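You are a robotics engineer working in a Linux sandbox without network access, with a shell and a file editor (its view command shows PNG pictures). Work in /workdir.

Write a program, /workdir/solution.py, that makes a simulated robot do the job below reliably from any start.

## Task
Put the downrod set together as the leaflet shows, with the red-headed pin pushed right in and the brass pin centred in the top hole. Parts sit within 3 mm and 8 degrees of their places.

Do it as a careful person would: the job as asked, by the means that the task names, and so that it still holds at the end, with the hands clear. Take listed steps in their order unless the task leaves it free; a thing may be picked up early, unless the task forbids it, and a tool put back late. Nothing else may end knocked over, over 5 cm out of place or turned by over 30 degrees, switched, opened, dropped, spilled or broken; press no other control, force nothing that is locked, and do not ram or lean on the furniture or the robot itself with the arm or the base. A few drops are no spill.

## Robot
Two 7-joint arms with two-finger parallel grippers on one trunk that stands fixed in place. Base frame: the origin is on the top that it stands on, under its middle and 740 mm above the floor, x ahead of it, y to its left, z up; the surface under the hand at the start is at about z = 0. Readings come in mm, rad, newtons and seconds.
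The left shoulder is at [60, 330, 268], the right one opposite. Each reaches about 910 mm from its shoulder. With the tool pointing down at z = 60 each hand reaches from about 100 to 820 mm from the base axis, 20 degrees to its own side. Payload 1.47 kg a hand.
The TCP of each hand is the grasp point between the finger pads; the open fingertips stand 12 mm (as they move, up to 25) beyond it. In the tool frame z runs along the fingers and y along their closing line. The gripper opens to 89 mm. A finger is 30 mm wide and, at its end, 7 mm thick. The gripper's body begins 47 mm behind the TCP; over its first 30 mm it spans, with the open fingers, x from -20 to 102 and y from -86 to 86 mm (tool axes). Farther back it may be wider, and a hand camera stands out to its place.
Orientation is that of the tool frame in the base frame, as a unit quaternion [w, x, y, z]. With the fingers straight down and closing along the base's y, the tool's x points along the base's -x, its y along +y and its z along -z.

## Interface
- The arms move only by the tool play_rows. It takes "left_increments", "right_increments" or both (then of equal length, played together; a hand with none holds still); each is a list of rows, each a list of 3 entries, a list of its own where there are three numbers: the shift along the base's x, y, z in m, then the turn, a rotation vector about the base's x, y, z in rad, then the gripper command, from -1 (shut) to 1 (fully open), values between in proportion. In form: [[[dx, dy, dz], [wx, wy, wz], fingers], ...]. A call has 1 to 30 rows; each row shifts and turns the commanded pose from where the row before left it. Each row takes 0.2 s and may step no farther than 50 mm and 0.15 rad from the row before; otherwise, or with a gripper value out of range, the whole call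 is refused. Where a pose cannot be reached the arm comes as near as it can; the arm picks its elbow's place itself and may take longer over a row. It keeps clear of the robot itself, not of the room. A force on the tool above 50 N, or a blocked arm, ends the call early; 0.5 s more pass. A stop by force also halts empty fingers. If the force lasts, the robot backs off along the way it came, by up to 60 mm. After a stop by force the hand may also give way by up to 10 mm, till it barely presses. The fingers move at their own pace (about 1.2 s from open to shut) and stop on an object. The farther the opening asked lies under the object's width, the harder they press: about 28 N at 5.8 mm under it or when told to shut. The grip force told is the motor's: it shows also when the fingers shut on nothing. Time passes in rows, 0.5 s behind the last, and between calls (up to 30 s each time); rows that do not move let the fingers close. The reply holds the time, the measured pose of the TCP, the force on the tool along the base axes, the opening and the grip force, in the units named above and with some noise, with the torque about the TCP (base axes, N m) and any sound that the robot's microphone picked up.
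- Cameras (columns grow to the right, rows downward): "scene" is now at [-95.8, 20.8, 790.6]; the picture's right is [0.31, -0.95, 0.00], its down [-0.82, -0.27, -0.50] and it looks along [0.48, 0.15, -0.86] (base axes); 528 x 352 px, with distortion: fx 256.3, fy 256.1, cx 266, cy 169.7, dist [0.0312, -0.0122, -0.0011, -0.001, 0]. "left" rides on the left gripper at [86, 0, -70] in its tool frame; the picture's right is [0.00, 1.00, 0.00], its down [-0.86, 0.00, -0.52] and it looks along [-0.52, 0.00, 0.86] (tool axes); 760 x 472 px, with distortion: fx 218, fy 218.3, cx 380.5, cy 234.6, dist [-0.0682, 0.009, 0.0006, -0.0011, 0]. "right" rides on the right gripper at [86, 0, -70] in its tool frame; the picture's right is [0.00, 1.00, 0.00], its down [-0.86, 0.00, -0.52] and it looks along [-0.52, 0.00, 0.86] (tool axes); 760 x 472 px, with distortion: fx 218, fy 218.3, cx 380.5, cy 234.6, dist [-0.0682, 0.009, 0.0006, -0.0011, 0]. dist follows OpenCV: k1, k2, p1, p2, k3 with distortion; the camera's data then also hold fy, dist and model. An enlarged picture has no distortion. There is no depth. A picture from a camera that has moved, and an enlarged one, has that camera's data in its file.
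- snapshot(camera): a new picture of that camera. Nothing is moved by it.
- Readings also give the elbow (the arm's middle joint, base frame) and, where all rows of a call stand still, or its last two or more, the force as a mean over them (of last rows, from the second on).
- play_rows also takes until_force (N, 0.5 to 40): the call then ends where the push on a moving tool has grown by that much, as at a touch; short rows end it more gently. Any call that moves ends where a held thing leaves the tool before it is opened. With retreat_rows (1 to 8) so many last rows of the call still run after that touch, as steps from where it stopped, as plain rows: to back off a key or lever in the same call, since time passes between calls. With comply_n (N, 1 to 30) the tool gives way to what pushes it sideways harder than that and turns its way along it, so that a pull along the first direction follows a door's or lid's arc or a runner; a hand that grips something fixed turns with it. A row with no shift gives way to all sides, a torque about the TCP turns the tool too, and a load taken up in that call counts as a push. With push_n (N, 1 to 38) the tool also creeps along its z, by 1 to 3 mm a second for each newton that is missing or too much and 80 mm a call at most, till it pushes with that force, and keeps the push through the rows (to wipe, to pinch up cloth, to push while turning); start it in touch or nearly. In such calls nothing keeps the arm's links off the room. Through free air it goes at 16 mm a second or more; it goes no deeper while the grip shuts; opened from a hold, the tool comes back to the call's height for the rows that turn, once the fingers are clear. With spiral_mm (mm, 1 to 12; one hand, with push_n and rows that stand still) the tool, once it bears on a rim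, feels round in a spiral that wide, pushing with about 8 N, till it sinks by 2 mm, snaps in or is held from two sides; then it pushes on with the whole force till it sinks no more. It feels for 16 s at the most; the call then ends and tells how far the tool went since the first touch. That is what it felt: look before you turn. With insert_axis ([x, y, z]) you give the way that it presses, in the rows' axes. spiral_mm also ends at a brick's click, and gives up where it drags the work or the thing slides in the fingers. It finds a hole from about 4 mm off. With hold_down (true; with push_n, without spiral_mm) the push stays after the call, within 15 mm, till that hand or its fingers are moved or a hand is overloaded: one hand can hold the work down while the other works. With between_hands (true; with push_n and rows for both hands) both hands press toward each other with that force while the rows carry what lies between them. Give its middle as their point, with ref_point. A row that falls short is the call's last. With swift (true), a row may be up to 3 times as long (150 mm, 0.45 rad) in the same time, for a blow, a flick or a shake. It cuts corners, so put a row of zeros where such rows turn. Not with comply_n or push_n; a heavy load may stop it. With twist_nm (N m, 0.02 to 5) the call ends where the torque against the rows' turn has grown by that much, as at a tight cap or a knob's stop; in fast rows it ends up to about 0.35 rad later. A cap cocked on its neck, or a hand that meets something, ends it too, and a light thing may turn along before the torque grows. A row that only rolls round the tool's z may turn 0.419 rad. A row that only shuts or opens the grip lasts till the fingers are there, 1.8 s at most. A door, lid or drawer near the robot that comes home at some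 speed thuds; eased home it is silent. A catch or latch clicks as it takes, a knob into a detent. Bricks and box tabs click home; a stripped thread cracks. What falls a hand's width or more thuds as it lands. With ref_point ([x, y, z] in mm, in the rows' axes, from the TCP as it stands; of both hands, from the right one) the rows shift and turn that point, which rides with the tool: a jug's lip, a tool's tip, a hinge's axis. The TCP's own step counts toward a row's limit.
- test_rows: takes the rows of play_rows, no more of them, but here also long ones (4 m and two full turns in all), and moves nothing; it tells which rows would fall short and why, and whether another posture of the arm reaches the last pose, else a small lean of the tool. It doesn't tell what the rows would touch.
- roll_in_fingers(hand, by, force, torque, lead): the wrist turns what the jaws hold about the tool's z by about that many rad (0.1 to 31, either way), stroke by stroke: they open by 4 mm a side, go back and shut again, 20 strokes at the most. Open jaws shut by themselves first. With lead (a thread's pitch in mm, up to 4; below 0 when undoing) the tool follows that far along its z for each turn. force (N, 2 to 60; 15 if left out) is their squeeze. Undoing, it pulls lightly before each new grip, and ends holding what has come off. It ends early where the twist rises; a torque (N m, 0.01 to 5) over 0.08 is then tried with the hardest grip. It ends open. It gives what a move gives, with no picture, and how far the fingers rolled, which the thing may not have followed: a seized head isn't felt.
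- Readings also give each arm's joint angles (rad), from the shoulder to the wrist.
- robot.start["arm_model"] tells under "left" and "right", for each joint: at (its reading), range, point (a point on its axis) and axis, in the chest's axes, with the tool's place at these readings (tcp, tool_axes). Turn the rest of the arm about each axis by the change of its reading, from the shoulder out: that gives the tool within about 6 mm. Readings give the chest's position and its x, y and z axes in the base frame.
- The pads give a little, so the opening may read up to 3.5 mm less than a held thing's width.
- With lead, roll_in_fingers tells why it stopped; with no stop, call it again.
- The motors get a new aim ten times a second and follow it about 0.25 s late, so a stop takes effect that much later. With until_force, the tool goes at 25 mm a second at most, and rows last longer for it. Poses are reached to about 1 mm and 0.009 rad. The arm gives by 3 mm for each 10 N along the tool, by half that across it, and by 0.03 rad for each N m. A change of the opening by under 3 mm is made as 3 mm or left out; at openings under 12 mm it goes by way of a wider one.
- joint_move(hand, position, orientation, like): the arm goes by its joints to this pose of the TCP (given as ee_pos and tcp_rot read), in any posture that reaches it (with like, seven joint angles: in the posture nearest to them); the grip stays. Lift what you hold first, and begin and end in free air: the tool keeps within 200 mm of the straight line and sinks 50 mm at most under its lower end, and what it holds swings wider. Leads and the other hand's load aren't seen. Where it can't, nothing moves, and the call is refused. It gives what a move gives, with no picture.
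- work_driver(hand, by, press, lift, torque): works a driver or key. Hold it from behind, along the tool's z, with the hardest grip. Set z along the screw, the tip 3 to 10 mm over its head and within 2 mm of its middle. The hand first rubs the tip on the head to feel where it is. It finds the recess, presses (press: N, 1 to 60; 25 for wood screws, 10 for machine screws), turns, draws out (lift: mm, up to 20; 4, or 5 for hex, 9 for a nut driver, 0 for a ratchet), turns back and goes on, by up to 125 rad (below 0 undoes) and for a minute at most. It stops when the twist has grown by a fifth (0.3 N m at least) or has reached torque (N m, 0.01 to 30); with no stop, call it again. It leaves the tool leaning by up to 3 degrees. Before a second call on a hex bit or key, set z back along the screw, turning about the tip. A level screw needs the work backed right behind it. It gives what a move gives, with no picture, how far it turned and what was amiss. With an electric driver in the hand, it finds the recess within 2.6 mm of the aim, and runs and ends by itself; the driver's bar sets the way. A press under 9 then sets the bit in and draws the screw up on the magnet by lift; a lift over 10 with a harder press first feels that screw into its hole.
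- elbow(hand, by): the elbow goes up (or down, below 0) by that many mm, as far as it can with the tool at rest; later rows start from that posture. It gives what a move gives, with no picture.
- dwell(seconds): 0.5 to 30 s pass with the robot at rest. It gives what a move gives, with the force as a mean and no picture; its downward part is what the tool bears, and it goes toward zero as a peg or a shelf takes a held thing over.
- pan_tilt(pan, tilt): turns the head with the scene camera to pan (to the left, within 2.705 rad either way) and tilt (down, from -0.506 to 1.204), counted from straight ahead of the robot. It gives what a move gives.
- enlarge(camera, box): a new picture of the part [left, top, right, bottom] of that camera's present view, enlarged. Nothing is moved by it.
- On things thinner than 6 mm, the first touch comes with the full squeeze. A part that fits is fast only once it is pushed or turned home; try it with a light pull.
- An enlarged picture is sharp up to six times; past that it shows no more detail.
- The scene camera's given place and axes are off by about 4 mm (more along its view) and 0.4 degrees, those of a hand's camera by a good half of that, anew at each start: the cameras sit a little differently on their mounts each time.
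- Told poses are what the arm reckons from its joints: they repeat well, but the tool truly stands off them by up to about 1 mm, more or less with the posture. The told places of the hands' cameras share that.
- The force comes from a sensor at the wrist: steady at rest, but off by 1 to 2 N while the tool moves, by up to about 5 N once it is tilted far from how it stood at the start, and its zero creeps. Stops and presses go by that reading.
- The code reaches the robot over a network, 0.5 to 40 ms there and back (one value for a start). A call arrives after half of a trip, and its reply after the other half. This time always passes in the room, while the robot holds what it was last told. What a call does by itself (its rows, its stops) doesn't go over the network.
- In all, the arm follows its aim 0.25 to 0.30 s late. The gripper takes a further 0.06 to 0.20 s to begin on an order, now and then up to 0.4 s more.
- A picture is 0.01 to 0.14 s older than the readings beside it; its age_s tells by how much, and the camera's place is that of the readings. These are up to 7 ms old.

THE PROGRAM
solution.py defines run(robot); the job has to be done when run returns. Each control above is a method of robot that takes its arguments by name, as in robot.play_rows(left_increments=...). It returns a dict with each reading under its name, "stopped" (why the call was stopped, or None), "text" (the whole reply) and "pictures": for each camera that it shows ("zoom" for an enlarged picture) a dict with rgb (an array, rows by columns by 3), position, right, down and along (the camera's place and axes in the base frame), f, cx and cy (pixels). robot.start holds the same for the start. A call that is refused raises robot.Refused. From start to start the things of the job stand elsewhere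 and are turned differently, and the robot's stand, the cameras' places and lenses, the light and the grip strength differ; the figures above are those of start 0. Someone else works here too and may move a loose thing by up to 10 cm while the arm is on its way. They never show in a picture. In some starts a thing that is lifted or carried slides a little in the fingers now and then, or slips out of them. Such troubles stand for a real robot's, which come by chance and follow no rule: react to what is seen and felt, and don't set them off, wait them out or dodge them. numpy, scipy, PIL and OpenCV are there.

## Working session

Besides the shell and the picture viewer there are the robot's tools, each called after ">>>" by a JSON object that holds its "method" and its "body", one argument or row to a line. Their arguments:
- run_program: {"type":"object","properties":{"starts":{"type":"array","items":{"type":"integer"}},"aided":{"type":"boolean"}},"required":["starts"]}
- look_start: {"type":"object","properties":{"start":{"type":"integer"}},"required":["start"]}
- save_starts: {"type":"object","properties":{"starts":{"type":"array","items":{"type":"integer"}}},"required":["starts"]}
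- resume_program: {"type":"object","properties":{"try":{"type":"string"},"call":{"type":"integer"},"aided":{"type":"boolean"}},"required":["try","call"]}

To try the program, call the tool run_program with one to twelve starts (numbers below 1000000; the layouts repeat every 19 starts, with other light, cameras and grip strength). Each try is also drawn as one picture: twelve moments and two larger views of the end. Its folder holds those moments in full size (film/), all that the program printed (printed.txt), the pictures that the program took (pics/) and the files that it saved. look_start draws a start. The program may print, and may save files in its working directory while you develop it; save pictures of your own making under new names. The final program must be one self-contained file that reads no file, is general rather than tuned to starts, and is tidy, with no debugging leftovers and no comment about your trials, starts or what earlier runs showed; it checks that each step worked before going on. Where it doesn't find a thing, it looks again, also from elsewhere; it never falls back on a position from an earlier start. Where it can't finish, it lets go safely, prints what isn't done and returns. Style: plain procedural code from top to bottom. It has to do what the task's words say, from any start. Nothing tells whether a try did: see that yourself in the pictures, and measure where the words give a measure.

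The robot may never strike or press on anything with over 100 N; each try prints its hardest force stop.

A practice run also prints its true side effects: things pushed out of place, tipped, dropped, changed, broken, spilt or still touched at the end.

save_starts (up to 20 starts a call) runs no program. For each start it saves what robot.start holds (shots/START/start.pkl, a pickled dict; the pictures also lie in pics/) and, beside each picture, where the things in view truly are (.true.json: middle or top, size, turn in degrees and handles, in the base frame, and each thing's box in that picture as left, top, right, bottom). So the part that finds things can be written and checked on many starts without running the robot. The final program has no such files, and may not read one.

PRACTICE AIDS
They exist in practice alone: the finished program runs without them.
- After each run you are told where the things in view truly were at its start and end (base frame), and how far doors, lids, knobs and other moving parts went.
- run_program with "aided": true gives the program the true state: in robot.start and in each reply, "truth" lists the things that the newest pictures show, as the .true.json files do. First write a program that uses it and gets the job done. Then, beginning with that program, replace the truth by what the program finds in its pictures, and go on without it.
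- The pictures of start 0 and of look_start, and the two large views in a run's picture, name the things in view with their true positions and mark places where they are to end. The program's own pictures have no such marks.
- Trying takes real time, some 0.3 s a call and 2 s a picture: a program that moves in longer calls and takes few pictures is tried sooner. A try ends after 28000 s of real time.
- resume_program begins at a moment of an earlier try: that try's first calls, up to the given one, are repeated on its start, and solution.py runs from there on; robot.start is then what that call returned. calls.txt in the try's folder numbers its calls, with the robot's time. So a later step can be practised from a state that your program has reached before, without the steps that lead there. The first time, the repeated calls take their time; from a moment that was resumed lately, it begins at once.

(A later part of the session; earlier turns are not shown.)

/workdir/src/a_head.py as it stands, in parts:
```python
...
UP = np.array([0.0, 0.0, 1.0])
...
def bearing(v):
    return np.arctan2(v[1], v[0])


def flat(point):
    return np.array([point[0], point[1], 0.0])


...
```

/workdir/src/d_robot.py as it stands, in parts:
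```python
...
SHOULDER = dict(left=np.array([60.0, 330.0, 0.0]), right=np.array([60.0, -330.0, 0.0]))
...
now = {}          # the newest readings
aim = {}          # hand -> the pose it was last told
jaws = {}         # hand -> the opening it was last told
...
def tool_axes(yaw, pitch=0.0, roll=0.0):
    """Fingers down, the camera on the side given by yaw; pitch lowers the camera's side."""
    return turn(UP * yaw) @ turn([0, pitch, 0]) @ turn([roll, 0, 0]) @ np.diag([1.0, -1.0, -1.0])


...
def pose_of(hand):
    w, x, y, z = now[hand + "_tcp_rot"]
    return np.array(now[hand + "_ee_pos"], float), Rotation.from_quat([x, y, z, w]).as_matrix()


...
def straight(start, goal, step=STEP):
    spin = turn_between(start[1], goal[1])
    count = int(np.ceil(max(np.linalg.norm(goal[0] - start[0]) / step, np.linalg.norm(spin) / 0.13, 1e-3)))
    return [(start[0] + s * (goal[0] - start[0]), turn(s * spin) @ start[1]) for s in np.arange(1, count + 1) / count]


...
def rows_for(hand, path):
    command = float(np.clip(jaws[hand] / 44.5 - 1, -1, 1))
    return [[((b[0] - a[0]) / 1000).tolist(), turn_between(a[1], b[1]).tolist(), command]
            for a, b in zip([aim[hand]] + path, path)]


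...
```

View /workdir/pics/m1.png

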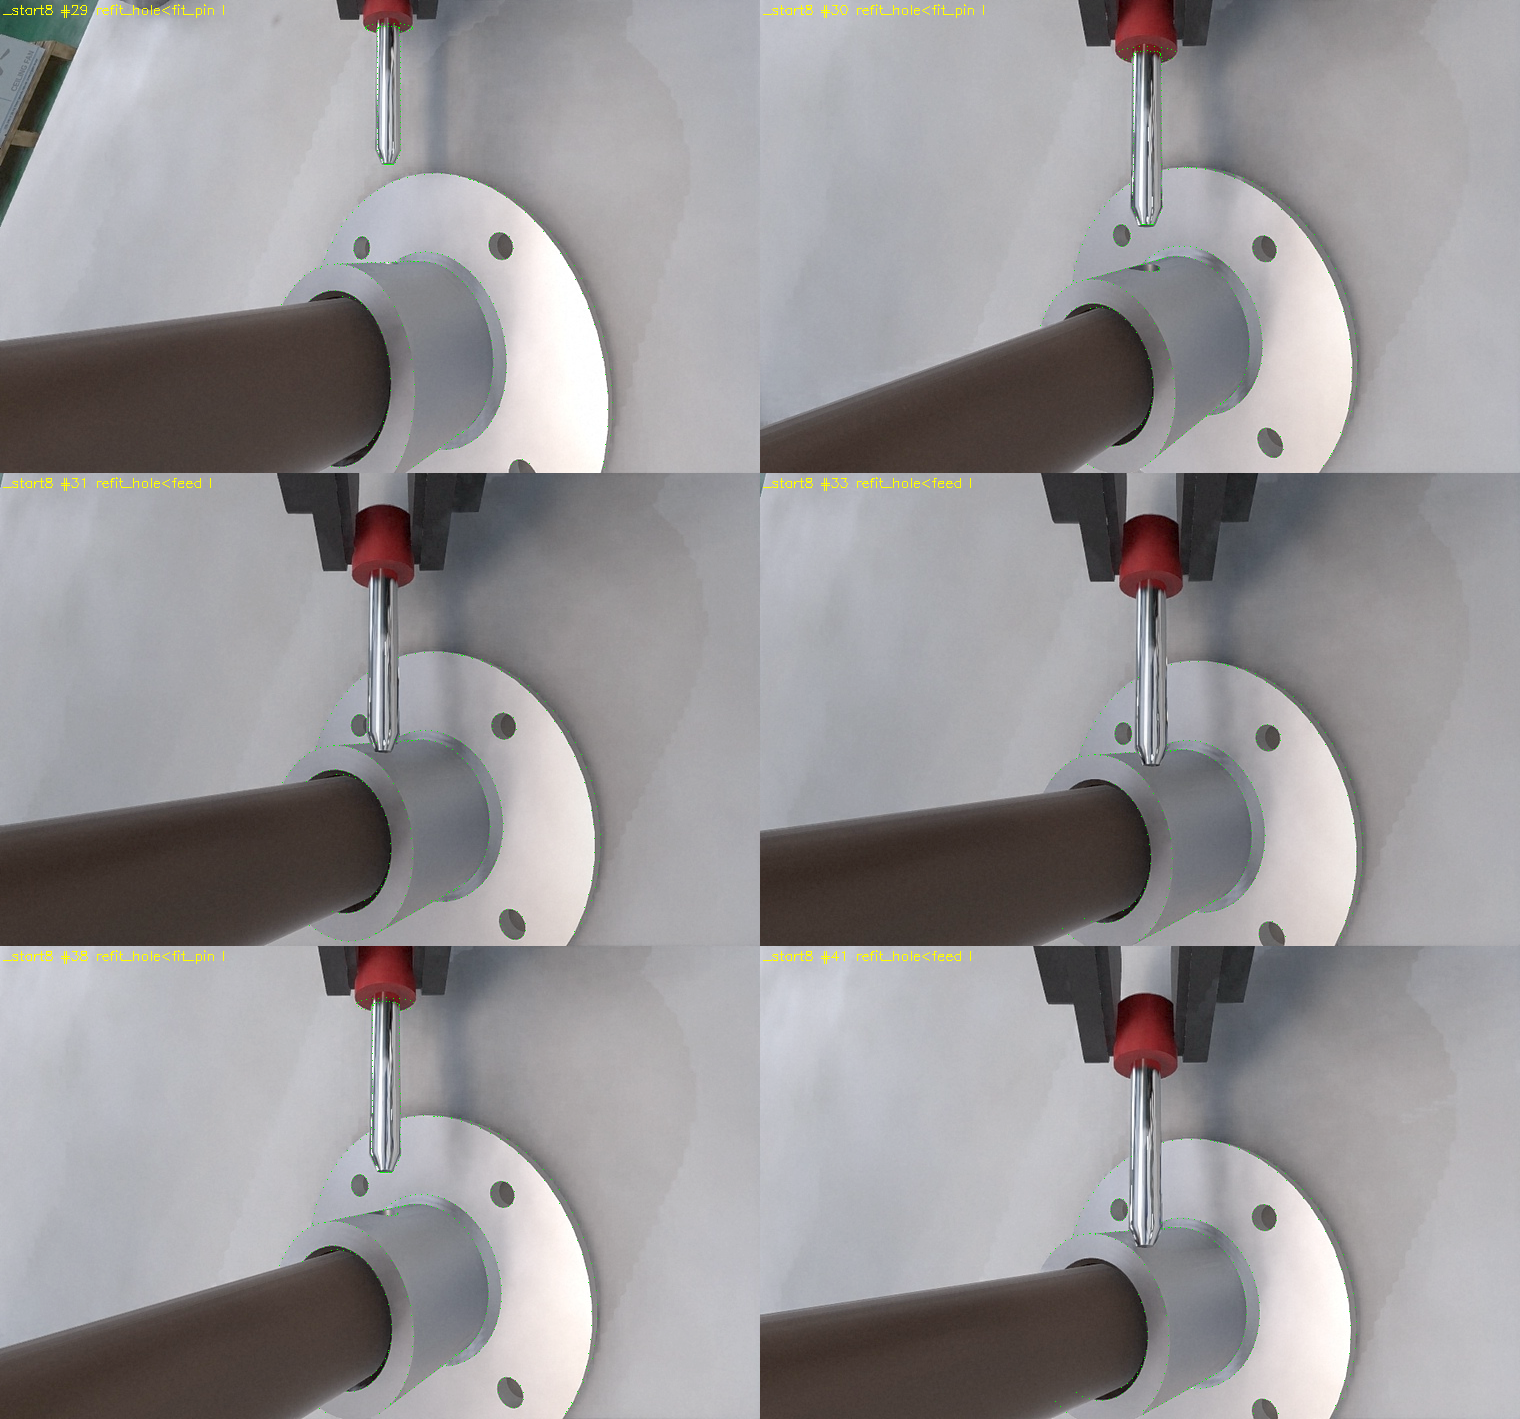

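```bash
cd /workdir && awk '$1>=300 && $1<=560' runs/023_start8/log.txt | cut -c1-200 | grep -E "fit red|SETBACK|take|put_down" | head -60; for s in 1 13; do echo "--- $s";  awk '$1>=200 && $1<=340' runs/023_start$s/log.txt | cut -c1-200 | grep -E "fit red|SETBACK|take|put_down|unreach|fit_pin<" | head -50; done
```

```text
 302.5   fit red put_down<recover # [45] 0.56 at [ 209.52 -119.27  265.06] d [-0.2   0.79 -1.13] rot [-0.   -0.46  0.83] yaw -170.3
 307.8 l put_down<recover 15 [286.5 -49.8  84.4] yaw 0 lean 16 F [0.4, 0.2, 0.3] w 12.8 q [-0.   0.2  1.2  2.4 -0.8  0.7  1.7]  
 308.9   fit red put_down<recover # [46] 0.53 at [343.32 -50.27  59.77] d [-1.82 -0.1   0.96] rot [ 0.   -0.66 -0.18] yaw -179.3
 310.2 l move<put_down 1 [288.2 -50.   79.6] yaw 0 lean 16 F [0.4, -0.2, 0.3] w 12.8 q [ 0.2  0.2  0.9  2.4 -0.7  0.6  1.7]  
 313.4 l feel<put_down 11 [287.8 -50.   28.8] yaw 1 lean 17 F [0.7, -0.4, 1.0] w 12.8 q [ 0.3  0.3  0.7  2.4 -1.   0.6  1.9] stopped in row 13 (left hand): the force on the tool changed by as much as 
 319.6   fit red measure<pick # [48] 0.49 at [346.9  -43.69   1.8 ] d [-0.35 -0.21  0.  ] rot [0.   0.   0.09] yaw -173.0
 323.4   fit red measure<pick # [48] 0.48 at [347.12 -43.55   2.68] d [0.22 0.13 0.  ] rot [-0.   -0.    0.01] yaw -173.0
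 323.4   fit red measure<pick # [48, 49] 0.46 at [346.75 -43.78   1.39] d [1.32 0.18 0.24] rot [-0.05 -0.79  0.  ] yaw -173.0
 323.4   take red {'cost': 0.0, 'room': 30.0, 'direct': 1.0}
 324.8 l move<take 1 [293.9 -50.6  74.2] yaw 7 lean 1 F [-0.4, 0.0, 0.3] w 25.5 q [ 0.2  0.3  0.8  2.3 -0.3  0.7  1.3]  
 327.8 l feel<take 10 [293.3 -50.4  29. ] yaw 7 lean 1 F [-0.3, -0.4, 0.4] w 25.5 q [ 0.3  0.4  0.7  2.3 -0.4  0.6  1.4]  
 329.6 l grip<take 2 [293.3 -50.4  28.9] yaw 7 lean 1 F [0.1, -0.3, 0.0] w 12.8 q [ 0.3  0.4  0.7  2.3 -0.4  0.6  1.4]  
 340.6   fit red measure_load<fit_pin # [50] 0.41 at [ 216.9  -127.13   16.37] d [ 1.64 -6.24  1.13] rot [ 0.   -0.76 -0.42] yaw -171.5
 340.6   fit red measure_load<fit_pin # [50] 0.41 at [ 218.95 -127.34   19.4 ] d [ 2.26 -6.17  4.13] rot [ 0.   -4.05 -0.25] yaw -165.2
 340.6   fit red measure_load<fit_pin # [50] 0.43 at [ 213.79 -126.79   11.93] d [ 1.3  -6.27 -0.06] rot [ 0.    0.03 -0.49] yaw 177.9
 340.6   fit red measure_load<fit_pin # [50] 0.37 at [ 223.87 -128.88   28.49] d [ 6.69 -4.82  4.1 ] rot [0.   0.19 0.31] yaw -141.2
 340.6   fit red measure_load<fit_pin # [50] 0.52 at [ 203.32 -125.53    7.42] d [ 0.31 -0.48 -0.32] rot [-0.    0.52 -0.48] yaw 162.1
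 342.5   fit red measure_load<fit_pin # [51] 0.52 at [ 214.01 -137.63   20.79] d [-0.23 -0.04  0.33] rot [ 0.   -0.09 -0.19] yaw -170.3
 372.1 !! SETBACK the red-headed pin would not go through its hole
 386.6   fit red measure_load<fit_pin # [59] 0.78 at [ 213.42 -136.98   20.6 ] d [ 0.88 -0.11  0.83] rot [ 0.   -0.59 -0.13] yaw -175.0
 388.2   fit red measure_load<fit_pin # [60] 0.58 at [ 215.93 -147.65   22.52] d [ 0.24  0.14 -2.38] rot [-0.    1.18  0.  ] yaw -172.1
 412.8 !! SETBACK the red-headed pin would not go through its hole
 427.3   fit red measure_load<fit_pin # [67] 0.74 at [ 214.02 -147.49   18.45] d [-1.36 -0.17  1.55] rot [-0.   -1.59 -0.16] yaw 178.5
 428.9   fit red measure_load<fit_pin # [68] 0.59 at [ 216.42 -160.11   22.62] d [ 0.39  0.21 -2.17] rot [-0.    0.55  0.18] yaw -178.3
 453.4 !! SETBACK the red-headed pin would not go through its hole
 460.6   fit red put_down<recover # [75] 0.59 at [ 217.01 -144.8   269.02] d [-1.04  0.17 -3.49] rot [-0.    2.43  0.31] yaw -176.0
 466.0 l put_down<recover 16 [198.3  10.2  84.6] yaw -0 lean 15 F [0.3, 0.2, 0.5] w 12.8 q [-0.  -0.8  1.4  2.7  0.9  0.7  0.7]  
 467.7   fit red put_down<recover # [76] 0.60 at [255.28   9.83  63.95] d [ 0.46  0.16 -1.29] rot [-0.    1.56  0.15] yaw 179.4
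 469.0 l move<put_down 1 [198.3  10.5  78.6] yaw -0 lean 14 F [0.2, -0.1, 0.3] w 12.8 q [ 0.5 -0.2  0.7  2.7 -0.2  0.5  1.4]  
 472.0 l feel<put_down 10 [198.8  10.2  29.2] yaw -0 lean 14 F [0.3, 0.0, 0.2] w 12.8 q [ 0.4  0.   0.8  2.7 -0.7  0.4  1.8]  
 483.2   fit red measure<pick # [79] 0.55 at [255.08  11.88   1.8 ] d [-0.13 -1.45  0.  ] rot [-0.    0.   -1.43] yaw -179.2
 485.9   fit red measure<pick # [79] 0.59 at [255.39  11.67   2.68] d [ 0.3  -0.21  0.  ] rot [ 0.    0.   -0.55] yaw -179.7
 485.9   fit red measure<pick # [79, 80] 0.60 at [255.17  11.56   2.52] d [0.18 0.11 0.19] rot [ 0.08 -0.2  -0.  ] yaw -179.7
 485.9   take red {'cost': 0.0, 'room': 30.0, 'direct': 1.0}
 487.3 l move<take 1 [201.8  10.8  72.5] yaw 0 lean 0 F [-0.3, 0.0, 0.4] w 25.5 q [ 1.  -0.1  0.2  2.7  0.   0.6  1.1]  
 490.1 l feel<take 9 [201.9  11.4  28. ] yaw 0 lean 0 F [-0.5, -0.4, 0.3] w 25.5 q [ 0.9  0.   0.2  2.7 -0.   0.4  1.2]  
 492.0 l grip<take 2 [201.9  11.3  28. ] yaw 0 lean 0 F [-0.3, -0.1, 0.2] w 12.8 q [ 0.9  0.   0.2  2.7 -0.   0.4  1.2]  
 502.2   fit red measure_load<fit_pin # [81] 0.43 at [ 218.   -161.41   15.96] d [ 1.7  -5.2   2.66] rot [-0.   -2.75 -0.13] yaw 173.2
 502.2   fit red measure_load<fit_pin # [81] 0.43 at [ 217.96 -161.36   15.81] d [ 1.32 -5.25  9.24] rot [ 0.   -9.76 -0.22] yaw 173.0
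 502.2   fit red measure_load<fit_pin # [81] 0.62 at [ 213.92 -159.34   18.7 ] d [ 0.84 -0.23 -3.83] rot [-0.    3.84 -0.3 ] yaw 172.7
 503.8   fit red measure_load<fit_pin # [82] 0.68 at [ 215.05 -170.71   21.37] d [-0.   -0.05 -0.1 ] rot [-0.    0.6  -0.07] yaw 179.3
--- 1
 200.1   fit red measure<pick # [22] 0.50 at [197.48 254.6    1.8 ] d [-0.41 -0.65  0.  ] rot [0.   0.   0.01] yaw -158.2
 200.1   unreachable right [147.59 234.61  27.78] yaw 22 lean 0
 204.2   fit red measure<pick # [22] 0.51 at [197.95 255.4    2.68] d [0.47 0.8  0.  ] rot [ 0.   -0.    0.75] yaw -157.4
 204.2   fit red measure<pick # [22, 23] 0.51 at [197.7  255.54   2.35] d [ 0.34 -0.22  0.14] rot [-0.16 -1.03 -0.  ] yaw -157.4
 204.2   take red {'cost': 6.0, 'room': 25.6, 'direct': 1.0}
 205.6 r move<take 1 [150.6 231.   75. ] yaw 22 lean 12 F [-0.2, -0.5, 0.2] w 25.2 q [ 1.   0.5  0.4  2.  -0.1  0.6  1. ]  
 208.5 r feel<take 10 [150.2 230.9  30.2] yaw 23 lean 12 F [-0.4, -0.5, 0.2] w 25.2 q [ 1.1  0.6  0.3  2.  -0.1  0.5  1. ]  
 210.4 r grip<take 2 [150.1 230.9  30.2] yaw 23 lean 12 F [-0.4, -0.4, 0.4] w 12.7 q [ 1.1  0.6  0.3  2.  -0.1  0.5  1. ]  
 212.2   unreachable right [ 252.32 -190.97   38.34] yaw 103 lean 35
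 212.2   unreachable right [ 255.42 -190.17   35.64] yaw 102 lean 46
 212.2   unreachable right [ 234.07 -120.32   38.34] yaw -74 lean 35
 212.2   unreachable right [ 237.17 -119.52   35.64] yaw -73 lean 46
 212.2 !! SETBACK the right hand cannot bring the red-headed pin to its hole
 212.2   unreachable right [150.11 230.8  280.  ] yaw 23 lean 12
 212.2   fit red put_down<fetch # [24] 0.67 at [197.1  256.21  47.32] d [-0.12 -0.32  0.14] rot [ 0.    0.93 -0.61] yaw -156.2
 217.9 r put_down<fetch 17 [311.7 -39.8  86.5] yaw -0 lean 1 F [-0.2, 0.1, 0.2] w 12.7 q [ 0.7 -0.   0.2  2.5  0.   0.7  0.8]  
 217.9   fit red put_down<fetch # [25] 0.68 at [365.19 -39.87  58.85] d [ 0.17 -0.06 -0.63] rot [-0.    0.61 -0.14] yaw -117.1
 219.2 r move<put_down 1 [311.7 -39.6  81.3] yaw -1 lean 2 F [-0.3, -0.1, -0.1] w 12.7 q [ 0.7 -0.   0.2  2.5  0.   0.6  0.8]  
 222.3 r feel<put_down 11 [311.7 -39.9  30.9] yaw -0 lean 2 F [-0.5, 0.2, 1.1] w 12.7 q [ 0.7  0.1  0.2  2.5 -0.   0.5  0.9]  
 237.9   fit red measure<pick # [27] 0.53 at [364.42 -35.92   1.8 ] d [-0.51 -1.18  0.  ] rot [-0.    0.   -1.16] yaw 179.6
 240.8   fit red measure<pick # [27] 0.56 at [364.71 -36.85   2.68] d [ 0.29 -0.93  0.  ] rot [ 0.   -0.   -1.46] yaw 178.2
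 240.8   fit red measure<pick # [27, 28] 0.57 at [364.27 -37.19   1.5 ] d [1.21 0.35 0.29] rot [ 0.12 -0.29 -0.  ] yaw 178.2
 240.8   take red {'cost': 0.0, 'room': 30.0, 'direct': 1.0}
 242.1 l move<take 1 [311.6 -35.3  72.9] yaw -2 lean 0 F [-0.2, 0.2, 0.0] w 25.2 q [ 0.7  0.2  0.3  2.3 -0.1  0.6  1. ]  
 244.9 l feel<take 9 [311.3 -34.9  27.3] yaw -2 lean 0 F [-0.2, 0.1, 0.0] w 25.2 q [ 0.8  0.3  0.2  2.3 -0.1  0.5  1. ]  
 246.8 l grip<take 2 [311.3 -34.9  27.3] yaw -2 lean 0 F [-0.1, 0.3, 0.2] w 12.7 q [ 0.8  0.3  0.2  2.3 -0.1  0.5  1. ]  
 253.5 l fit_pin<step 21 [219.1 -67.   86. ] yaw -74 lean 35 F [-0.2, 0.1, -0.1] w 12.7 q [ 0.8  0.2  0.1  2.3  0.8  0.9 -0.9]  
 256.5   fit red measure_load<fit_pin # [29] 0.38 at [ 225.87 -125.31   13.96] d [ 1.94 -6.46  4.46] rot [ 0.   -2.55 -0.2 ] yaw -169.4
 256.5   fit red measure_load<fit_pin # [29] 0.38 at [ 226.1  -125.3    14.27] d [ 1.71 -6.47 10.47] rot [ 0.   -9.13 -0.21] yaw -168.9
 256.5   fit red measure_load<fit_pin # [29] 0.42 at [ 222.75 -125.15    9.34] d [ 1.45 -6.61  3.5 ] rot [ 0.   -1.54 -0.46] yaw -179.6
 256.5   fit red measure_load<fit_pin # [29] 0.36 at [ 230.06 -125.28   21.28] d [ 4.56 -5.69 12.22] rot [-0.   -0.82  1.25] yaw -137.6
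 256.5   fit red measure_load<fit_pin # [29] 0.39 at [ 220.23 -124.89    5.88] d [ 3.1  -6.6  -1.53] rot [ 0.    1.54 -0.32] yaw 168.7
 258.2   fit red measure_load<fit_pin # [30] 0.58 at [ 223.35 -133.43   28.21] d [-0.69  6.11 -6.08] rot [-0.    4.33  0.02] yaw -158.1
 282.3 !! SETBACK the red-headed pin would not go through its hole
 288.5   fit red put_down<recover # [37] 0.62 at [ 222.4  -124.01  263.45] d [ 0.31  0.27 -2.51] rot [-0.    4.09  0.12] yaw -166.0
 294.1 l put_down<recover 15 [312.1 -40.2  83.8] yaw -1 lean 0 F [-0.4, 0.1, 0.0] w 12.7 q [ 0.7  0.2  0.2  2.3 -0.1  0.7  1. ]  
 294.1   fit red put_down<recover # [38] 0.62 at [365.65 -40.58  59.68] d [ 0.64  0.04 -1.39] rot [0.   1.02 0.01] yaw -180.0
 295.4 l move<put_down 1 [311.  -39.6  78.4] yaw -1 lean 1 F [-0.3, 0.4, -0.1] w 12.7 q [ 0.7  0.2  0.2  2.3 -0.   0.7  1. ]  
 298.6 l feel<put_down 11 [311.4 -39.6  27.8] yaw -1 lean 1 F [-0.2, 0.0, -0.2] w 12.7 q [ 0.8  0.3  0.2  2.3 -0.1  0.5  1. ]  
 304.0   fit red measure<pick # [40] 0.56 at [364.22 -40.14   1.8 ] d [0.06 0.7  0.  ] rot [ 0.  -0.   0.8] yaw 179.6
 306.8   fit red measure<pick # [40] 0.58 at [364.43 -39.91   2.68] d [ 0.21  0.23 -0.  ] rot [0.   0.   0.01] yaw 179.6
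 306.8   fit red measure<pick # [40, 41] 0.58 at [364.49 -39.9    2.76] d [-0.09 -0.01 -0.05] rot [-0.09  1.23  0.  ] yaw 179.6
 306.8   take red {'cost': 0.0, 'room': 30.0, 'direct': 1.0}
 308.2 l move<take 1 [310.2 -39.6  72.7] yaw -0 lean 1 F [-0.3, 0.2, 0.0] w 25.7 q [ 0.8  0.2  0.2  2.3 -0.1  0.6  1. ]  
 311.2 l feel<take 10 [310.5 -39.4  27.3] yaw -0 lean 1 F [-0.2, 0.5, -0.1] w 25.7 q [ 0.8  0.3  0.2  2.3 -0.1  0.5  1.1]  
 313.1 l grip<take 2 [310.5 -39.4  27.2] yaw -0 lean 1 F [-0.1, 0.5, -0.2] w 12.7 q [ 0.8  0.3  0.2  2.3 -0.1  0.5  1.1]  
 320.0 l fit_pin<step 22 [225.8 -77.5  85.9] yaw -76 lean 35 F [-0.1, 0.3, -0.5] w 12.7 q [ 0.8  0.2  0.1  2.2  0.7  1.  -0.9]  
 323.0   fit red measure_load<fit_pin # [42] 0.41 at [ 228.81 -135.84   12.45] d [ 1.21 -6.14  5.92] rot [ 0.   -2.99 -0.19] yaw -173.1
 323.0   fit red measure_load<fit_pin # [42] 0.41 at [ 230.17 -135.97   14.44] d [ 1.57 -6.11 10.04] rot [-0.   -6.52 -0.16] yaw -167.2
 323.0   fit red measure_load<fit_pin # [42] 0.40 at [ 227.14 -135.67    9.97] d [ 1.46 -6.2   2.44] rot [ 0.   -1.03 -0.3 ] yaw 178.3
--- 13
 206.4   fit red measure<pick # [27] 0.51 at [ 165.17 -171.72    1.8 ] d [ 0.34 -1.22  0.  ] rot [-0.   -0.    1.73] yaw 23.2
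 209.2   fit red measure<pick # [27] 0.58 at [ 165.09 -172.52    2.68] d [-0.08 -0.8   0.  ] rot [0.   0.   1.44] yaw 24.6
 209.2   fit red measure<pick # [27, 28] 0.55 at [ 165.9  -172.93    0.68] d [ 2.04 -0.71  0.34] rot [-0.4  -1.36 -0.  ] yaw 24.7
 209.2   take red {'cost': 5.8, 'room': 8.7, 'direct': 1.0}
 210.7 l move<take 1 [ 214.3 -150.    73.5] yaw -155 lean 1 F [0.0, 0.0, 0.1] w 25.2 q [ 1.   0.3  0.3  2.1 -0.2  0.7 -1.3]  
 213.4 l feel<take 9 [ 214.1 -150.3   28.9] yaw -155 lean 1 F [-0.1, 0.1, 0.2] w 25.2 q [ 1.   0.4  0.3  2.1 -0.2  0.6 -1.3]  
 215.8 l grip<take 2 [ 214.1 -150.2   28.8] yaw -155 lean 1 F [-0.2, 0.1, 0.2] w 13.3 q [ 1.   0.4  0.3  2.1 -0.2  0.6 -1.3]  
 217.4   unreachable left [350.51 -91.54  36.59] yaw 77 lean 35
 217.4   unreachable left [371.09 -97.12  36.59] yaw 73 lean 35
 217.4   unreachable left [390.1  -27.04  36.59] yaw -103 lean 35
 217.4 !! SETBACK the left hand cannot bring the red-headed pin to its hole
 217.4   unreachable left [ 214.11 -150.24  280.  ] yaw -155 lean 1
 217.4   fit red put_down<fetch # [29] 0.68 at [ 165.52 -171.96   47.42] d [ 0.22  0.75 -0.11] rot [0.   1.53 0.73] yaw 24.1
 225.1 l put_down<fetch 27 [231.8 190.4  84.7] yaw 1 lean 1 F [0.1, 0.0, 0.0] w 13.3 q [ 0.5 -0.7  0.2  3.1  0.2  0.8  0.6]  
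 225.1   fit red put_down<fetch # [30] 0.64 at [285.04 190.5   58.73] d [ 0.06 -0.04 -0.29] rot [ 0.    0.39 -0.03] yaw 177.8
 226.4 l move<put_down 1 [231.1 190.   79.6] yaw 1 lean 2 F [-0.1, 0.4, -0.2] w 13.3 q [ 0.5 -0.6  0.2  3.1  0.2  0.8  0.6]  
 229.6 l feel<put_down 11 [231.1 189.7  28.9] yaw 1 lean 2 F [0.0, -0.1, 0.2] w 13.0 q [ 0.5 -0.4  0.2  3.1  0.2  0.4  0.6]  
 248.9   fit red measure<pick # [32] 0.49 at [282.96 187.05   1.8 ] d [-0.56 -0.01  0.  ] rot [ 0.    0.   -0.09] yaw 178.2
 252.7   fit red measure<pick # [32] 0.49 at [283.18 186.79   2.68] d [ 0.22 -0.26  0.  ] rot [ 0.    0.   -0.15] yaw 178.0
 252.7   fit red measure<pick # [32, 33] 0.49 at [282.94 187.25   1.01] d [ 1.68 -0.45  0.07] rot [-0.84 -2.33 -0.  ] yaw 178.1
 252.7   take red {'cost': 0.0, 'room': 30.0, 'direct': 1.0}
 254.2 r move<take 1 [230.6 188.3  75.2] yaw -1 lean 2 F [0.6, 0.2, 0.0] w 25.2 q [ 0.8  0.5  0.5  1.9 -0.3  0.8  1.5]  
 257.1 r feel<take 10 [230.3 188.2  29.7] yaw -1 lean 2 F [0.4, 0.1, 0.1] w 25.2 q [ 0.8  0.6  0.5  1.9 -0.4  0.7  1.5]  
 259.1 r grip<take 2 [230.2 188.1  29.6] yaw -1 lean 2 F [0.6, 0.0, 0.1] w 13.3 q [ 0.8  0.6  0.5  1.9 -0.4  0.7  1.5]  
 267.2 r fit_pin<step 27 [ 355.8 -150.7   86.3] yaw 73 lean 35 F [0.5, 0.3, -0.1] w 13.0 q [ 0.2  0.2  0.1  2.3  0.4  1.2 -1.2]  
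 270.1   fit red measure_load<fit_pin # [34] 0.40 at [362.91 -91.68  12.6 ] d [2.03 5.91 6.57] rot [-0.   -4.11  0.46] yaw 172.0
 270.1   fit red measure_load<fit_pin # [34] 0.40 at [362.61 -91.67  12.21] d [ 1.58  5.89 13.52] rot [  0.   -11.31   0.43] yaw 172.5
 270.1   fit red measure_load<fit_pin # [34] 0.40 at [361.74 -91.69  10.99] d [2.59 5.88 2.11] rot [ 0.   -0.78  0.43] yaw 178.1
 270.1   fit red measure_load<fit_pin # [34] 0.39 at [366.08 -95.66  29.04] d [1.43 0.06 6.56] rot [-0.   -3.79  0.06] yaw 141.8
 270.1   fit red measure_load<fit_pin # [34] 0.51 at [351.12 -93.62   8.22] d [ 0.16 -0.6   0.1 ] rot [-0.    0.32 -0.48] yaw -166.9
 272.1   fit red measure_load<fit_pin # [35] 0.64 at [363.33 -80.7   19.44] d [-0.76  0.31  1.5 ] rot [-0.   -0.98  0.17] yaw 166.7
 302.5 !! SETBACK the red-headed pin would not go through its hole
 309.0   fit red put_down<recover # [43] 0.53 at [350.07 -94.78 252.06] d [-0.16 -0.59 -1.62] rot [-0.    1.31 -0.7 ] yaw -167.4
 309.0   unreachable right [226.47 190.11  29.16] yaw -1 lean 17
 309.0   unreachable right [186.47 210.11  29.16] yaw -1 lean 17
 316.1 r put_down<recover 20 [196.4 160.5  84.7] yaw -1 lean 17 F [0.6, -0.2, 0.1] w 13.0 q [ 0.6  0.5  0.8  2.1 -0.8  0.9  2. ]  
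 317.2   fit red put_down<recover # [44] 0.55 at [254.41 159.86  60.51] d [ 0.09  0.64 -0.63] rot [-0.    0.7   0.54] yaw -179.7
 318.5 r move<put_down 1 [196.3 160.6  79.5] yaw -1 lean 16 F [0.6, 0.0, 0.3] w 13.0 q [ 0.8  0.4  0.7  2.1 -0.7  0.8  1.9]  
 322.0 r feel<put_down 11 [197.  161.1  29.2] yaw -1 lean 16 F [0.5, -0.1, 0.0] w 13.0 q [ 0.9  0.5  0.5  2.1 -0.8  0.7  2. ]  
 328.3   fit red measure<pick # [46] 0.55 at [257.69 157.14   1.8 ] d [-0.17  1.1   0.  ] rot [-0.   -0.    1.66] yaw 179.0
 332.3   fit red measure<pick # [46] 0.57 at [257.97 156.96   2.68] d [ 0.28 -0.19  0.  ] rot [0.   0.   0.07] yaw 179.1
 332.3   fit red measure<pick # [46, 47] 0.59 at [257.54 157.42   1.52] d [ 1.2  -0.45  0.3 ] rot [-0.49 -1.33 -0.  ] yaw 179.1
 332.3   take red {'cost': 0.0, 'room': 30.0, 'direct': 1.0}
 333.8 r move<take 1 [203.9 158.   73.5] yaw -0 lean 1 F [0.8, 0.0, 0.4] w 25.6 q [ 1.   0.4  0.3  2.1 -0.1  0.7  1.4]  
 336.6 r feel<take 9 [204.7 157.9  28.9] yaw -0 lean 2 F [0.7, 0.0, 0.5] w 25.6 q [ 1.   0.5  0.3  2.1 -0.2  0.6  1.4]  
 338.5 r grip<take 2 [204.7 157.9  28.8] yaw -0 lean 2 F [0.6, -0.2, 0.3] w 13.3 q [ 1.   0.5  0.3  2.1 -0.2  0.6  1.4]  
```

```bash
cd /workdir && grep -n -E " 21[0-3]\.[0-9]" runs/023_start1/calls.txt | head -20; head -5 runs/023_start1/calls.txt; grep -n -E " 21[5-8]\.[0-9]" runs/023_start13/calls.txt | head; awk '$1>=150 && $1<=265' runs/023_start18/log.txt | cut -c1-200 | grep -E "SETBACK|take |put_down|unreach|fit_pin<|cal " | head -50; awk '$1>=385 && $1<=520' runs/023_start9/log.txt | cut -c1-200 | head -70
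```

```text
124:124 210.4 s play_rows
125:125 212.2 s play_rows
126:126 212.3 s test_rows
127:127 212.4 s test_rows
128:128 212.4 s test_rows
129:129 212.5 s test_rows
130:130 212.5 s test_rows
131:131 212.5 s enlarge
132:132 213.6 s test_rows
1 2.4 s play_rows
2 4.5 s play_rows
3 6.8 s play_rows
4 12.6 s play_rows
5 14.0 s pan_tilt
123:123 215.8 s play_rows
124:124 217.4 s play_rows
125:125 217.5 s test_rows
126:126 217.6 s test_rows
127:127 217.7 s test_rows
128:128 217.7 s test_rows
129:129 217.7 s enlarge
130:130 218.8 s test_rows
 155.1   take rod {'cost': 0.0, 'room': 30.0, 'direct': 1.0}
 156.5 l move<take 1 [370.2 254.5 199.5] yaw -30 lean 0 F [0.0, 0.0, -0.1] w 39.6 q [ 0.2 -0.5  0.   2.6  0.   1.  -0.3]  
 160.1 l feel<take 13 [370.6 254.4 137.8] yaw -30 lean 0 F [0.0, 0.1, 0.0] w 39.6 q [ 0.2 -0.4  0.   2.7  0.   0.8 -0.3]  
 162.0 l grip<take 2 [370.6 254.4 137.8] yaw -30 lean 0 F [0.0, 0.1, 0.2] w 20.8 q [ 0.2 -0.4  0.   2.7  0.   0.8 -0.3]  
 184.2   unreachable left [ 138.68 -189.35   26.9 ] yaw -48 lean 0
 189.4   unreachable left [ 138.29 -191.1    27.78] yaw -46 lean 0
 192.9   take red {'cost': 6.0, 'room': 30.0, 'direct': 1.0}
 194.3 l move<take 1 [ 143.  -188.5   74.5] yaw -48 lean 11 F [0.1, -0.1, -0.1] w 25.2 q [ 0.9  0.4  0.5  2.1 -0.   0.6  0.5]  
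 197.1 l feel<take 9 [ 142.6 -187.6   29.3] yaw -49 lean 12 F [0.0, 0.1, 0.2] w 25.2 q [ 0.9  0.5  0.5  2.1 -0.1  0.5  0.5]  
 199.0 l grip<take 2 [ 142.8 -187.7   30.4] yaw -49 lean 12 F [0.0, 0.1, 0.4] w 12.8 q [ 0.9  0.5  0.5  2.1 -0.1  0.5  0.5]  
 200.6   unreachable left [353.36  26.54  39.08] yaw -73 lean 35
 200.6   unreachable left [356.59  27.43  36.26] yaw -72 lean 46
 200.6 !! SETBACK the left hand cannot bring the red-headed pin to its hole
 200.6   unreachable left [ 142.79 -187.67  280.  ] yaw -49 lean 12
 200.6   fit red put_down<fetch # [25] 0.69 at [ 174.54 -231.91   46.74] d [ 0.01 -0.17  1.4 ] rot [-0.  -0.9 -0.2] yaw 131.5
 204.9 l put_down<fetch 11 [ 111.2 -100.2   86.5] yaw -0 lean 1 F [0.0, 0.0, -0.2] w 12.8 q [ 1.   0.1  0.4  2.4 -0.1  0.7  1.5]  
 205.8   fit red put_down<fetch # [26] 0.61 at [ 165.27 -100.61   58.08] d [-0.06 -0.02  0.12] rot [ 0.   -0.11 -0.04] yaw 117.9
 207.1 l move<put_down 1 [ 110.8 -100.3   81.1] yaw -0 lean 1 F [0.0, -0.1, 0.0] w 12.8 q [ 1.   0.1  0.4  2.4 -0.1  0.7  1.5]  
 210.0 l feel<put_down 10 [110.9 -99.9  31.4] yaw -0 lean 1 F [-0.1, -0.1, -0.2] w 12.8 q [ 1.1  0.3  0.4  2.4 -0.2  0.5  1.6]  
 235.4   take red {'cost': 0.0, 'room': 30.0, 'direct': 1.0}
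 236.8 r move<take 1 [111.3 -98.6  73.4] yaw -0 lean 1 F [0.7, 0.3, -0.2] w 24.8 q [ 1.1 -0.6  0.3  3.   0.2  0.7  1.2]  
 239.6 r feel<take 9 [111.3 -99.   27.8] yaw -0 lean 1 F [0.6, 0.0, -0.3] w 24.8 q [ 1.1 -0.3  0.3  3.1  0.3  0.4  1.2]  
 241.6 r grip<take 2 [111.3 -99.   27.8] yaw -0 lean 1 F [0.6, 0.1, -0.4] w 12.8 q [ 1.1 -0.3  0.3  3.1  0.3  0.4  1.2]  
 243.3 !! SETBACK the right hand cannot bring the red-headed pin to its hole
 246.5   fit red put_down<recover # [31] 0.61 at [164.04 -98.94 253.32] d [ 0.08 -0.11  1.14] rot [-0.    0.7  -0.24] yaw 179.7
 251.4 r put_down<recover 11 [ 111.5 -100.2   84. ] yaw -0 lean 1 F [0.4, 0.4, -0.4] w 12.8 q [ 1.1 -0.6  0.3  3.   0.2  0.7  1.2]  
 251.4   fit red put_down<recover # [32] 0.60 at [ 164.55 -100.04   58.22] d [ 0.1 -0.1 -0.5] rot [ 0.    0.56 -0.15] yaw 179.8
 252.7 r move<put_down 1 [111.4 -99.9  79.3] yaw -0 lean 1 F [0.5, 0.3, -0.3] w 12.8 q [ 1.1 -0.6  0.3  3.   0.3  0.7  1.2]  
 255.8 r feel<put_down 11 [112.  -99.8  28.9] yaw -0 lean 1 F [0.5, 0.5, -0.4] w 12.8 q [ 1.1 -0.3  0.3  3.1  0.3  0.4  1.1]  
 259.5 !! SETBACK no hand can bring the red-headed pin to its hole
 395.2 l park<approach 25 [371.5 547.9 339.7] yaw 150 lean 0 F [0.3, -0.1, 0.1] w 19.5 q [-0.5 -0.3 -0.1  2.1 -0.   1.4  2. ]  
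 395.2   unreachable right [169.46 221.36  23.75] yaw 85 lean 0
 395.2   unreachable right [169.46 221.36  23.75] yaw -30 lean 0
 395.2   unreachable right [169.46 221.36  23.75] yaw 180 lean 0
 395.2   unreachable right [169.46 221.36  23.75] yaw -30 lean 0
 395.2   unreachable right [169.46 221.36  23.75] yaw -150 lean 0
 395.2   unreachable right [169.46 221.36  23.75] yaw -60 lean 0
 395.2   unreachable right [169.46 221.36  23.75] yaw -60 lean 0
 395.2   unreachable right [169.46 221.36  23.75] yaw 60 lean 0
 395.2   unreachable right [169.46 221.36  23.75] yaw 30 lean 0
 395.2   unreachable right [169.46 221.36  23.75] yaw 0 lean 0
 395.2   unreachable right [169.46 221.36  23.75] yaw 0 lean 0
 395.2   unreachable right [169.46 221.36  23.75] yaw 120 lean 0
 395.2   unreachable right [169.46 221.36  23.75] yaw 150 lean 0
 395.2 !! SETBACK no hand can reach the trim ring
 401.8 l search<recover 25 [223.7 168.2 260.3] yaw 0 lean 0 F [0.4, -0.1, 0.1] w 19.5 q [ 0.5 -0.9  0.2  2.6  0.2  1.4  0.6]  
 401.8   attitude ring find_fallen<scan # [52] 0.79 mid [169.05 221.65   5.17] axis [-0.01  0.   -1.  ]
 401.8   scan # 52 {'cup': [183.0, 63.0], 'brass': [305.0, 58.0], 'ring': [169.0, 222.0]} (array([ 289.01, -122.04]), 0)
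 401.8 == STEP ring
 411.9 l park<approach 25 [371.  547.6 340.5] yaw 150 lean 0 F [0.1, 0.1, 0.2] w 19.5 q [-0.5 -0.3 -0.1  2.1 -0.   1.4  2. ]  
 411.9   unreachable right [169.05 221.65  23.75] yaw -10 lean 0
 411.9   unreachable right [169.05 221.65  23.75] yaw 170 lean 0
 411.9   unreachable right [169.05 221.65  23.75] yaw -10 lean 0
 411.9   unreachable right [169.05 221.65  23.75] yaw 90 lean 0
 411.9   unreachable right [169.05 221.65  23.75] yaw -150 lean 0
 411.9   unreachable right [169.05 221.65  23.75] yaw 60 lean 0
 411.9   unreachable right [169.05 221.65  23.75] yaw 30 lean 0
 411.9   unreachable right [169.05 221.65  23.75] yaw -60 lean 0
 411.9   unreachable right [169.05 221.65  23.75] yaw -60 lean 0
 411.9   unreachable right [169.05 221.65  23.75] yaw 120 lean 0
 411.9 !! SETBACK no hand can reach the trim ring
 418.3 l search<recover 25 [223.7 167.9 259.9] yaw 0 lean 0 F [0.4, -0.2, 0.2] w 19.5 q [ 0.5 -0.9  0.2  2.6  0.2  1.4  0.6]  
 418.3   attitude ring find_fallen<scan # [53] 0.79 mid [169.07 221.49   5.12] axis [-0.02 -0.01 -1.  ]
 418.3   scan # 53 {'cup': [184.0, 63.0], 'brass': [305.0, 58.0], 'ring': [169.0, 221.0]} (array([ 289.08, -123.24]), 0)
 418.3 == STEP ring
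 426.9 l park<approach 25 [370.7 547.8 339.5] yaw 150 lean 0 F [0.3, -0.1, 0.3] w 19.5 q [-0.5 -0.3 -0.1  2.1 -0.   1.4  2. ]  
 426.9   unreachable right [169.07 221.49  23.75] yaw 36 lean 0
 426.9   unreachable right [169.07 221.49  23.75] yaw -144 lean 0
 426.9   unreachable right [169.07 221.49  23.75] yaw 180 lean 0
 426.9   unreachable right [169.07 221.49  23.75] yaw -60 lean 0
 426.9   unreachable right [169.07 221.49  23.75] yaw -60 lean 0
 426.9   unreachable right [169.07 221.49  23.75] yaw 60 lean 0
 426.9   unreachable right [169.07 221.49  23.75] yaw 90 lean 0
 426.9   unreachable right [169.07 221.49  23.75] yaw 0 lean 0
 426.9   unreachable right [169.07 221.49  23.75] yaw 0 lean 0
 426.9   unreachable right [169.07 221.49  23.75] yaw -30 lean 0
 426.9   unreachable right [169.07 221.49  23.75] yaw -30 lean 0
 426.9   unreachable right [169.07 221.49  23.75] yaw 150 lean 0
 426.9   unreachable right [169.07 221.49  23.75] yaw 120 lean 0
 426.9 !! SETBACK no hand can reach the trim ring
 433.5 l search<recover 25 [223.6 168.1 260. ] yaw 0 lean 0 F [0.0, -0.3, 0.3] w 19.5 q [ 0.5 -0.9  0.2  2.6  0.2  1.4  0.6]  
 433.5   attitude ring find_fallen<scan # [54] 0.80 mid [169.27 221.5    5.49] axis [-0.   -0.01 -1.  ]
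 433.5   scan # 54 {'cup': [184.0, 63.0], 'brass': [305.0, 58.0], 'ring': [169.0, 222.0]} (array([ 289.08, -123.24]), 0)
 433.5 == STEP ring
 441.8 l park<approach 25 [370.7 547.5 339.5] yaw 150 lean 0 F [0.4, -0.2, 0.3] w 19.5 q [-0.5 -0.3 -0.1  2.1 -0.   1.4  2. ]  
 441.8   unreachable right [169.27 221.5   23.75] yaw 79 lean 0
 441.8   unreachable right [169.27 221.5   23.75] yaw 180 lean 0
 441.8   unreachable right [169.27 221.5   23.75] yaw -30 lean 0
 441.8   unreachable right [169.27 221.5   23.75] yaw -30 lean 0
 441.8   unreachable right [169.27 221.5   23.75] yaw -150 lean 0
 441.8   unreachable right [169.27 221.5   23.75] yaw -60 lean 0
 441.8   unreachable right [169.27 221.5   23.75] yaw -60 lean 0
 441.8   unreachable right [169.27 221.5   23.75] yaw 30 lean 0
 441.8   unreachable right [169.27 221.5   23.75] yaw 0 lean 0
 441.8   unreachable right [169.27 221.5   23.75] yaw 0 lean 0
 441.8   unreachable right [169.27 221.5   23.75] yaw 120 lean 0
 441.8   unreachable right [169.27 221.5   23.75] yaw 150 lean 0
 441.8 !! SETBACK no hand can reach the trim ring
 448.4 l search<recover 25 [223.6 167.7 259.8] yaw -0 lean 0 F [0.3, 0.1, 0.2] w 19.5 q [ 0.5 -0.9  0.2  2.6  0.2  1.4  0.6]  
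 448.4   attitude ring find_fallen<scan # [55] 0.79 mid [169.   221.29   5.08] axis [-0.02  0.01 -1.  ]
```

```bash
cd /workdir && cat dev/build.sh && cat src/a_head.py src/b_parts.py src/c_vision.py src/d_robot.py > solution.py && cat >> solution.py <<'EOF'

def run(robot):
    now.update(robot.start)
    hand="right"
    aim[hand]=pose_of(hand); jaws[hand]=0.0
    print(aim[hand][0], now["right_elbow"], now["right_joint angles"])
    for z in (150,200,240,280,340):
        r=robot.test_rows(right_increments=rows_for(hand,straight(aim[hand],(flat(aim[hand][0])+z*UP,aim[hand][1]))))
        print(z, r["text"][:420])
    print('map of the highest reachable z, fingers down, yaw=bearing')
    for x in (100,140,180,220,260,300,340,380,420):
        line=[]
        for y in (-60,0,60,120,180,240,300,360):
            p=np.array([x,y,0.]); ax=tool_axes(bearing(p-SHOULDER[hand]))
            via=(np.array([300,100,100.]),tool_axes(1.0))
            zs=[25,60,100,140,180,220,260,300,340,380]
            path=[via]+[(p+z*UP,ax) for z in zs]
            r=robot.test_rows(right_increments=rows_for(hand,path))
            short=r.get("right hand would fall short")
            if (x,y) in ((140,240),(100,60),(420,360)): print(short)
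            line.append(str(short)[:0] + ''.join('x' if short and (f"row {k+2} " in str(short) or f"row {k+2}:" in str(short)) else '.' for k in range(len(zs))))
        print(x,' '.join(line))
EOF
```

```text
#!/bin/bash
cd /workdir; cat src/[a-f]_*.py > solution.py; [ "$1" = final ] || cat dev/debug.py >> solution.py; python3 -m py_compile solution.py && wc -l solution.py
```

>>> {"method": "resume_program", "body": {
  "try": "023_start1",
  "call": 125
}}

```text
start 1: the program ran to its end; ended at 212 s after 77 calls; force stops 0; side effects: dr lock is still touched; picture: runs/024_start1/film.png
truly, at the start (base frame, mm): motor coupling middle [355.0, 108.0, 18.0], turned -136.0 degrees; short downrod middle [320.0, 505.0, 73.0], turned -60.0 degrees; red-headed pin middle [175.0, 247.0, 5.0], turned -153.0 degrees; coupling cover middle [381.0, 234.0, 23.0], turned 45.0 degrees; trim ring middle [244.0, 554.0, 6.0], turned 120.0 degrees; ceiling cup middle [204.0, 15.0, 23.0], turned 81.0 degrees; hanger ball middle [280.0, 339.0, 15.0], turned -45.0 degrees; brass pin middle [301.0, 245.0, 3.0], turned 98.0 degrees; downrod leaflet middle [570.0, 238.0, 133.0], turned -91.0 degrees
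truly, at the end (base frame, mm): motor coupling middle [232.0, -159.0, 18.0], turned 104.0 degrees; short downrod middle [232.0, -159.0, 78.0], turned 107.0 degrees; red-headed pin middle [175.0, 246.0, 50.0], turned -155.0 degrees; coupling cover middle [381.0, 234.0, 23.0], turned 45.0 degrees; trim ring middle [244.0, 554.0, 6.0], turned 120.0 degrees; ceiling cup middle [204.0, 15.0, 23.0], turned 81.0 degrees; hanger ball middle [280.0, 339.0, 15.0], turned -45.0 degrees; brass pin middle [301.0, 245.0, 3.0], turned 98.0 degrees; downrod leaflet middle [570.0, 238.0, 133.0], turned -91.0 degrees
[150.1 230.5  74.9] [134.1, -170.8, 508.9] [1.026, 0.461, 0.374, 1.99, -0.061, 0.567, 1.002]
150 right hand would fall short: row 3 (row 3: the arm would meet the other arm; short by 9.0 mm and 0.0 rad; no clear posture reaches the last pose from here; it does with the tool turned by [0.244, 0.105, 0.0] rad about the base axes)
200 right hand would fall short: row 3, 4, 5 (row 3: the arm would meet the other arm; short by 9.0 mm and 0.0 rad; no clear posture reaches the last pose from here; it does with the tool turned by [0.244, 0.105, 0.0] rad about the base axes)
240 right hand would fall short: row 3, 4, 5, 6 (row 3: the arm would meet the other arm; short by 17.0 mm and 0.0 rad; another posture of the arm reaches the last pose)
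280 right hand would fall short: row 3, 4, 5, 6, 7 (row 3: the arm would meet the other arm; short by 22.0 mm and 0.0 rad; another posture of the arm reaches the last pose)
340 right hand would fall short: row 3, 4, 5, 6, 7, 8, 9 (row 3: the arm would meet the other arm; short by 23.0 mm and 0.0 rad; another posture of the arm reaches the last pose)
map of the highest reachable z, fingers down, yaw=bearing
None
100 .......... .......... .......... ...x...... x......... x......... x......... x.........
row 2, 3, 4, 5, 6, 7, 8, 9, 10, 11 (row 2: the arm would meet the other arm; short by 25.0 mm and 0.052 rad; another posture of the arm reaches the last pose)
140 .......... .......... .......... .......... ..x....... x......... x......... x.........
180 .......... .......... .......... .......... .......... .....x.... x......... x.........
220 .......... .......... .......... .......... .......... .......... ........x. ....x.....
260 .......... .......... .......... .......... .......... .......... ........x. ...x......
300 .......... .......... .......... .......... .......... .......... .......x.. x.........
340 .......... .......... .......... .......... .......... .........x ......x... x.........
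380 .......... .......... .......... .......... .......... ........x. .....x.... x.........
row 2, 3, 4, 5, 6, 7, 8, 9, 10, 11 (row 2: the arm is stretched; short by 56.0 mm and 0.017 rad; no clear posture reaches the last pose from here)
420 .......... .......... .......... .......... .........x .......x.. ..x....... x.........
```

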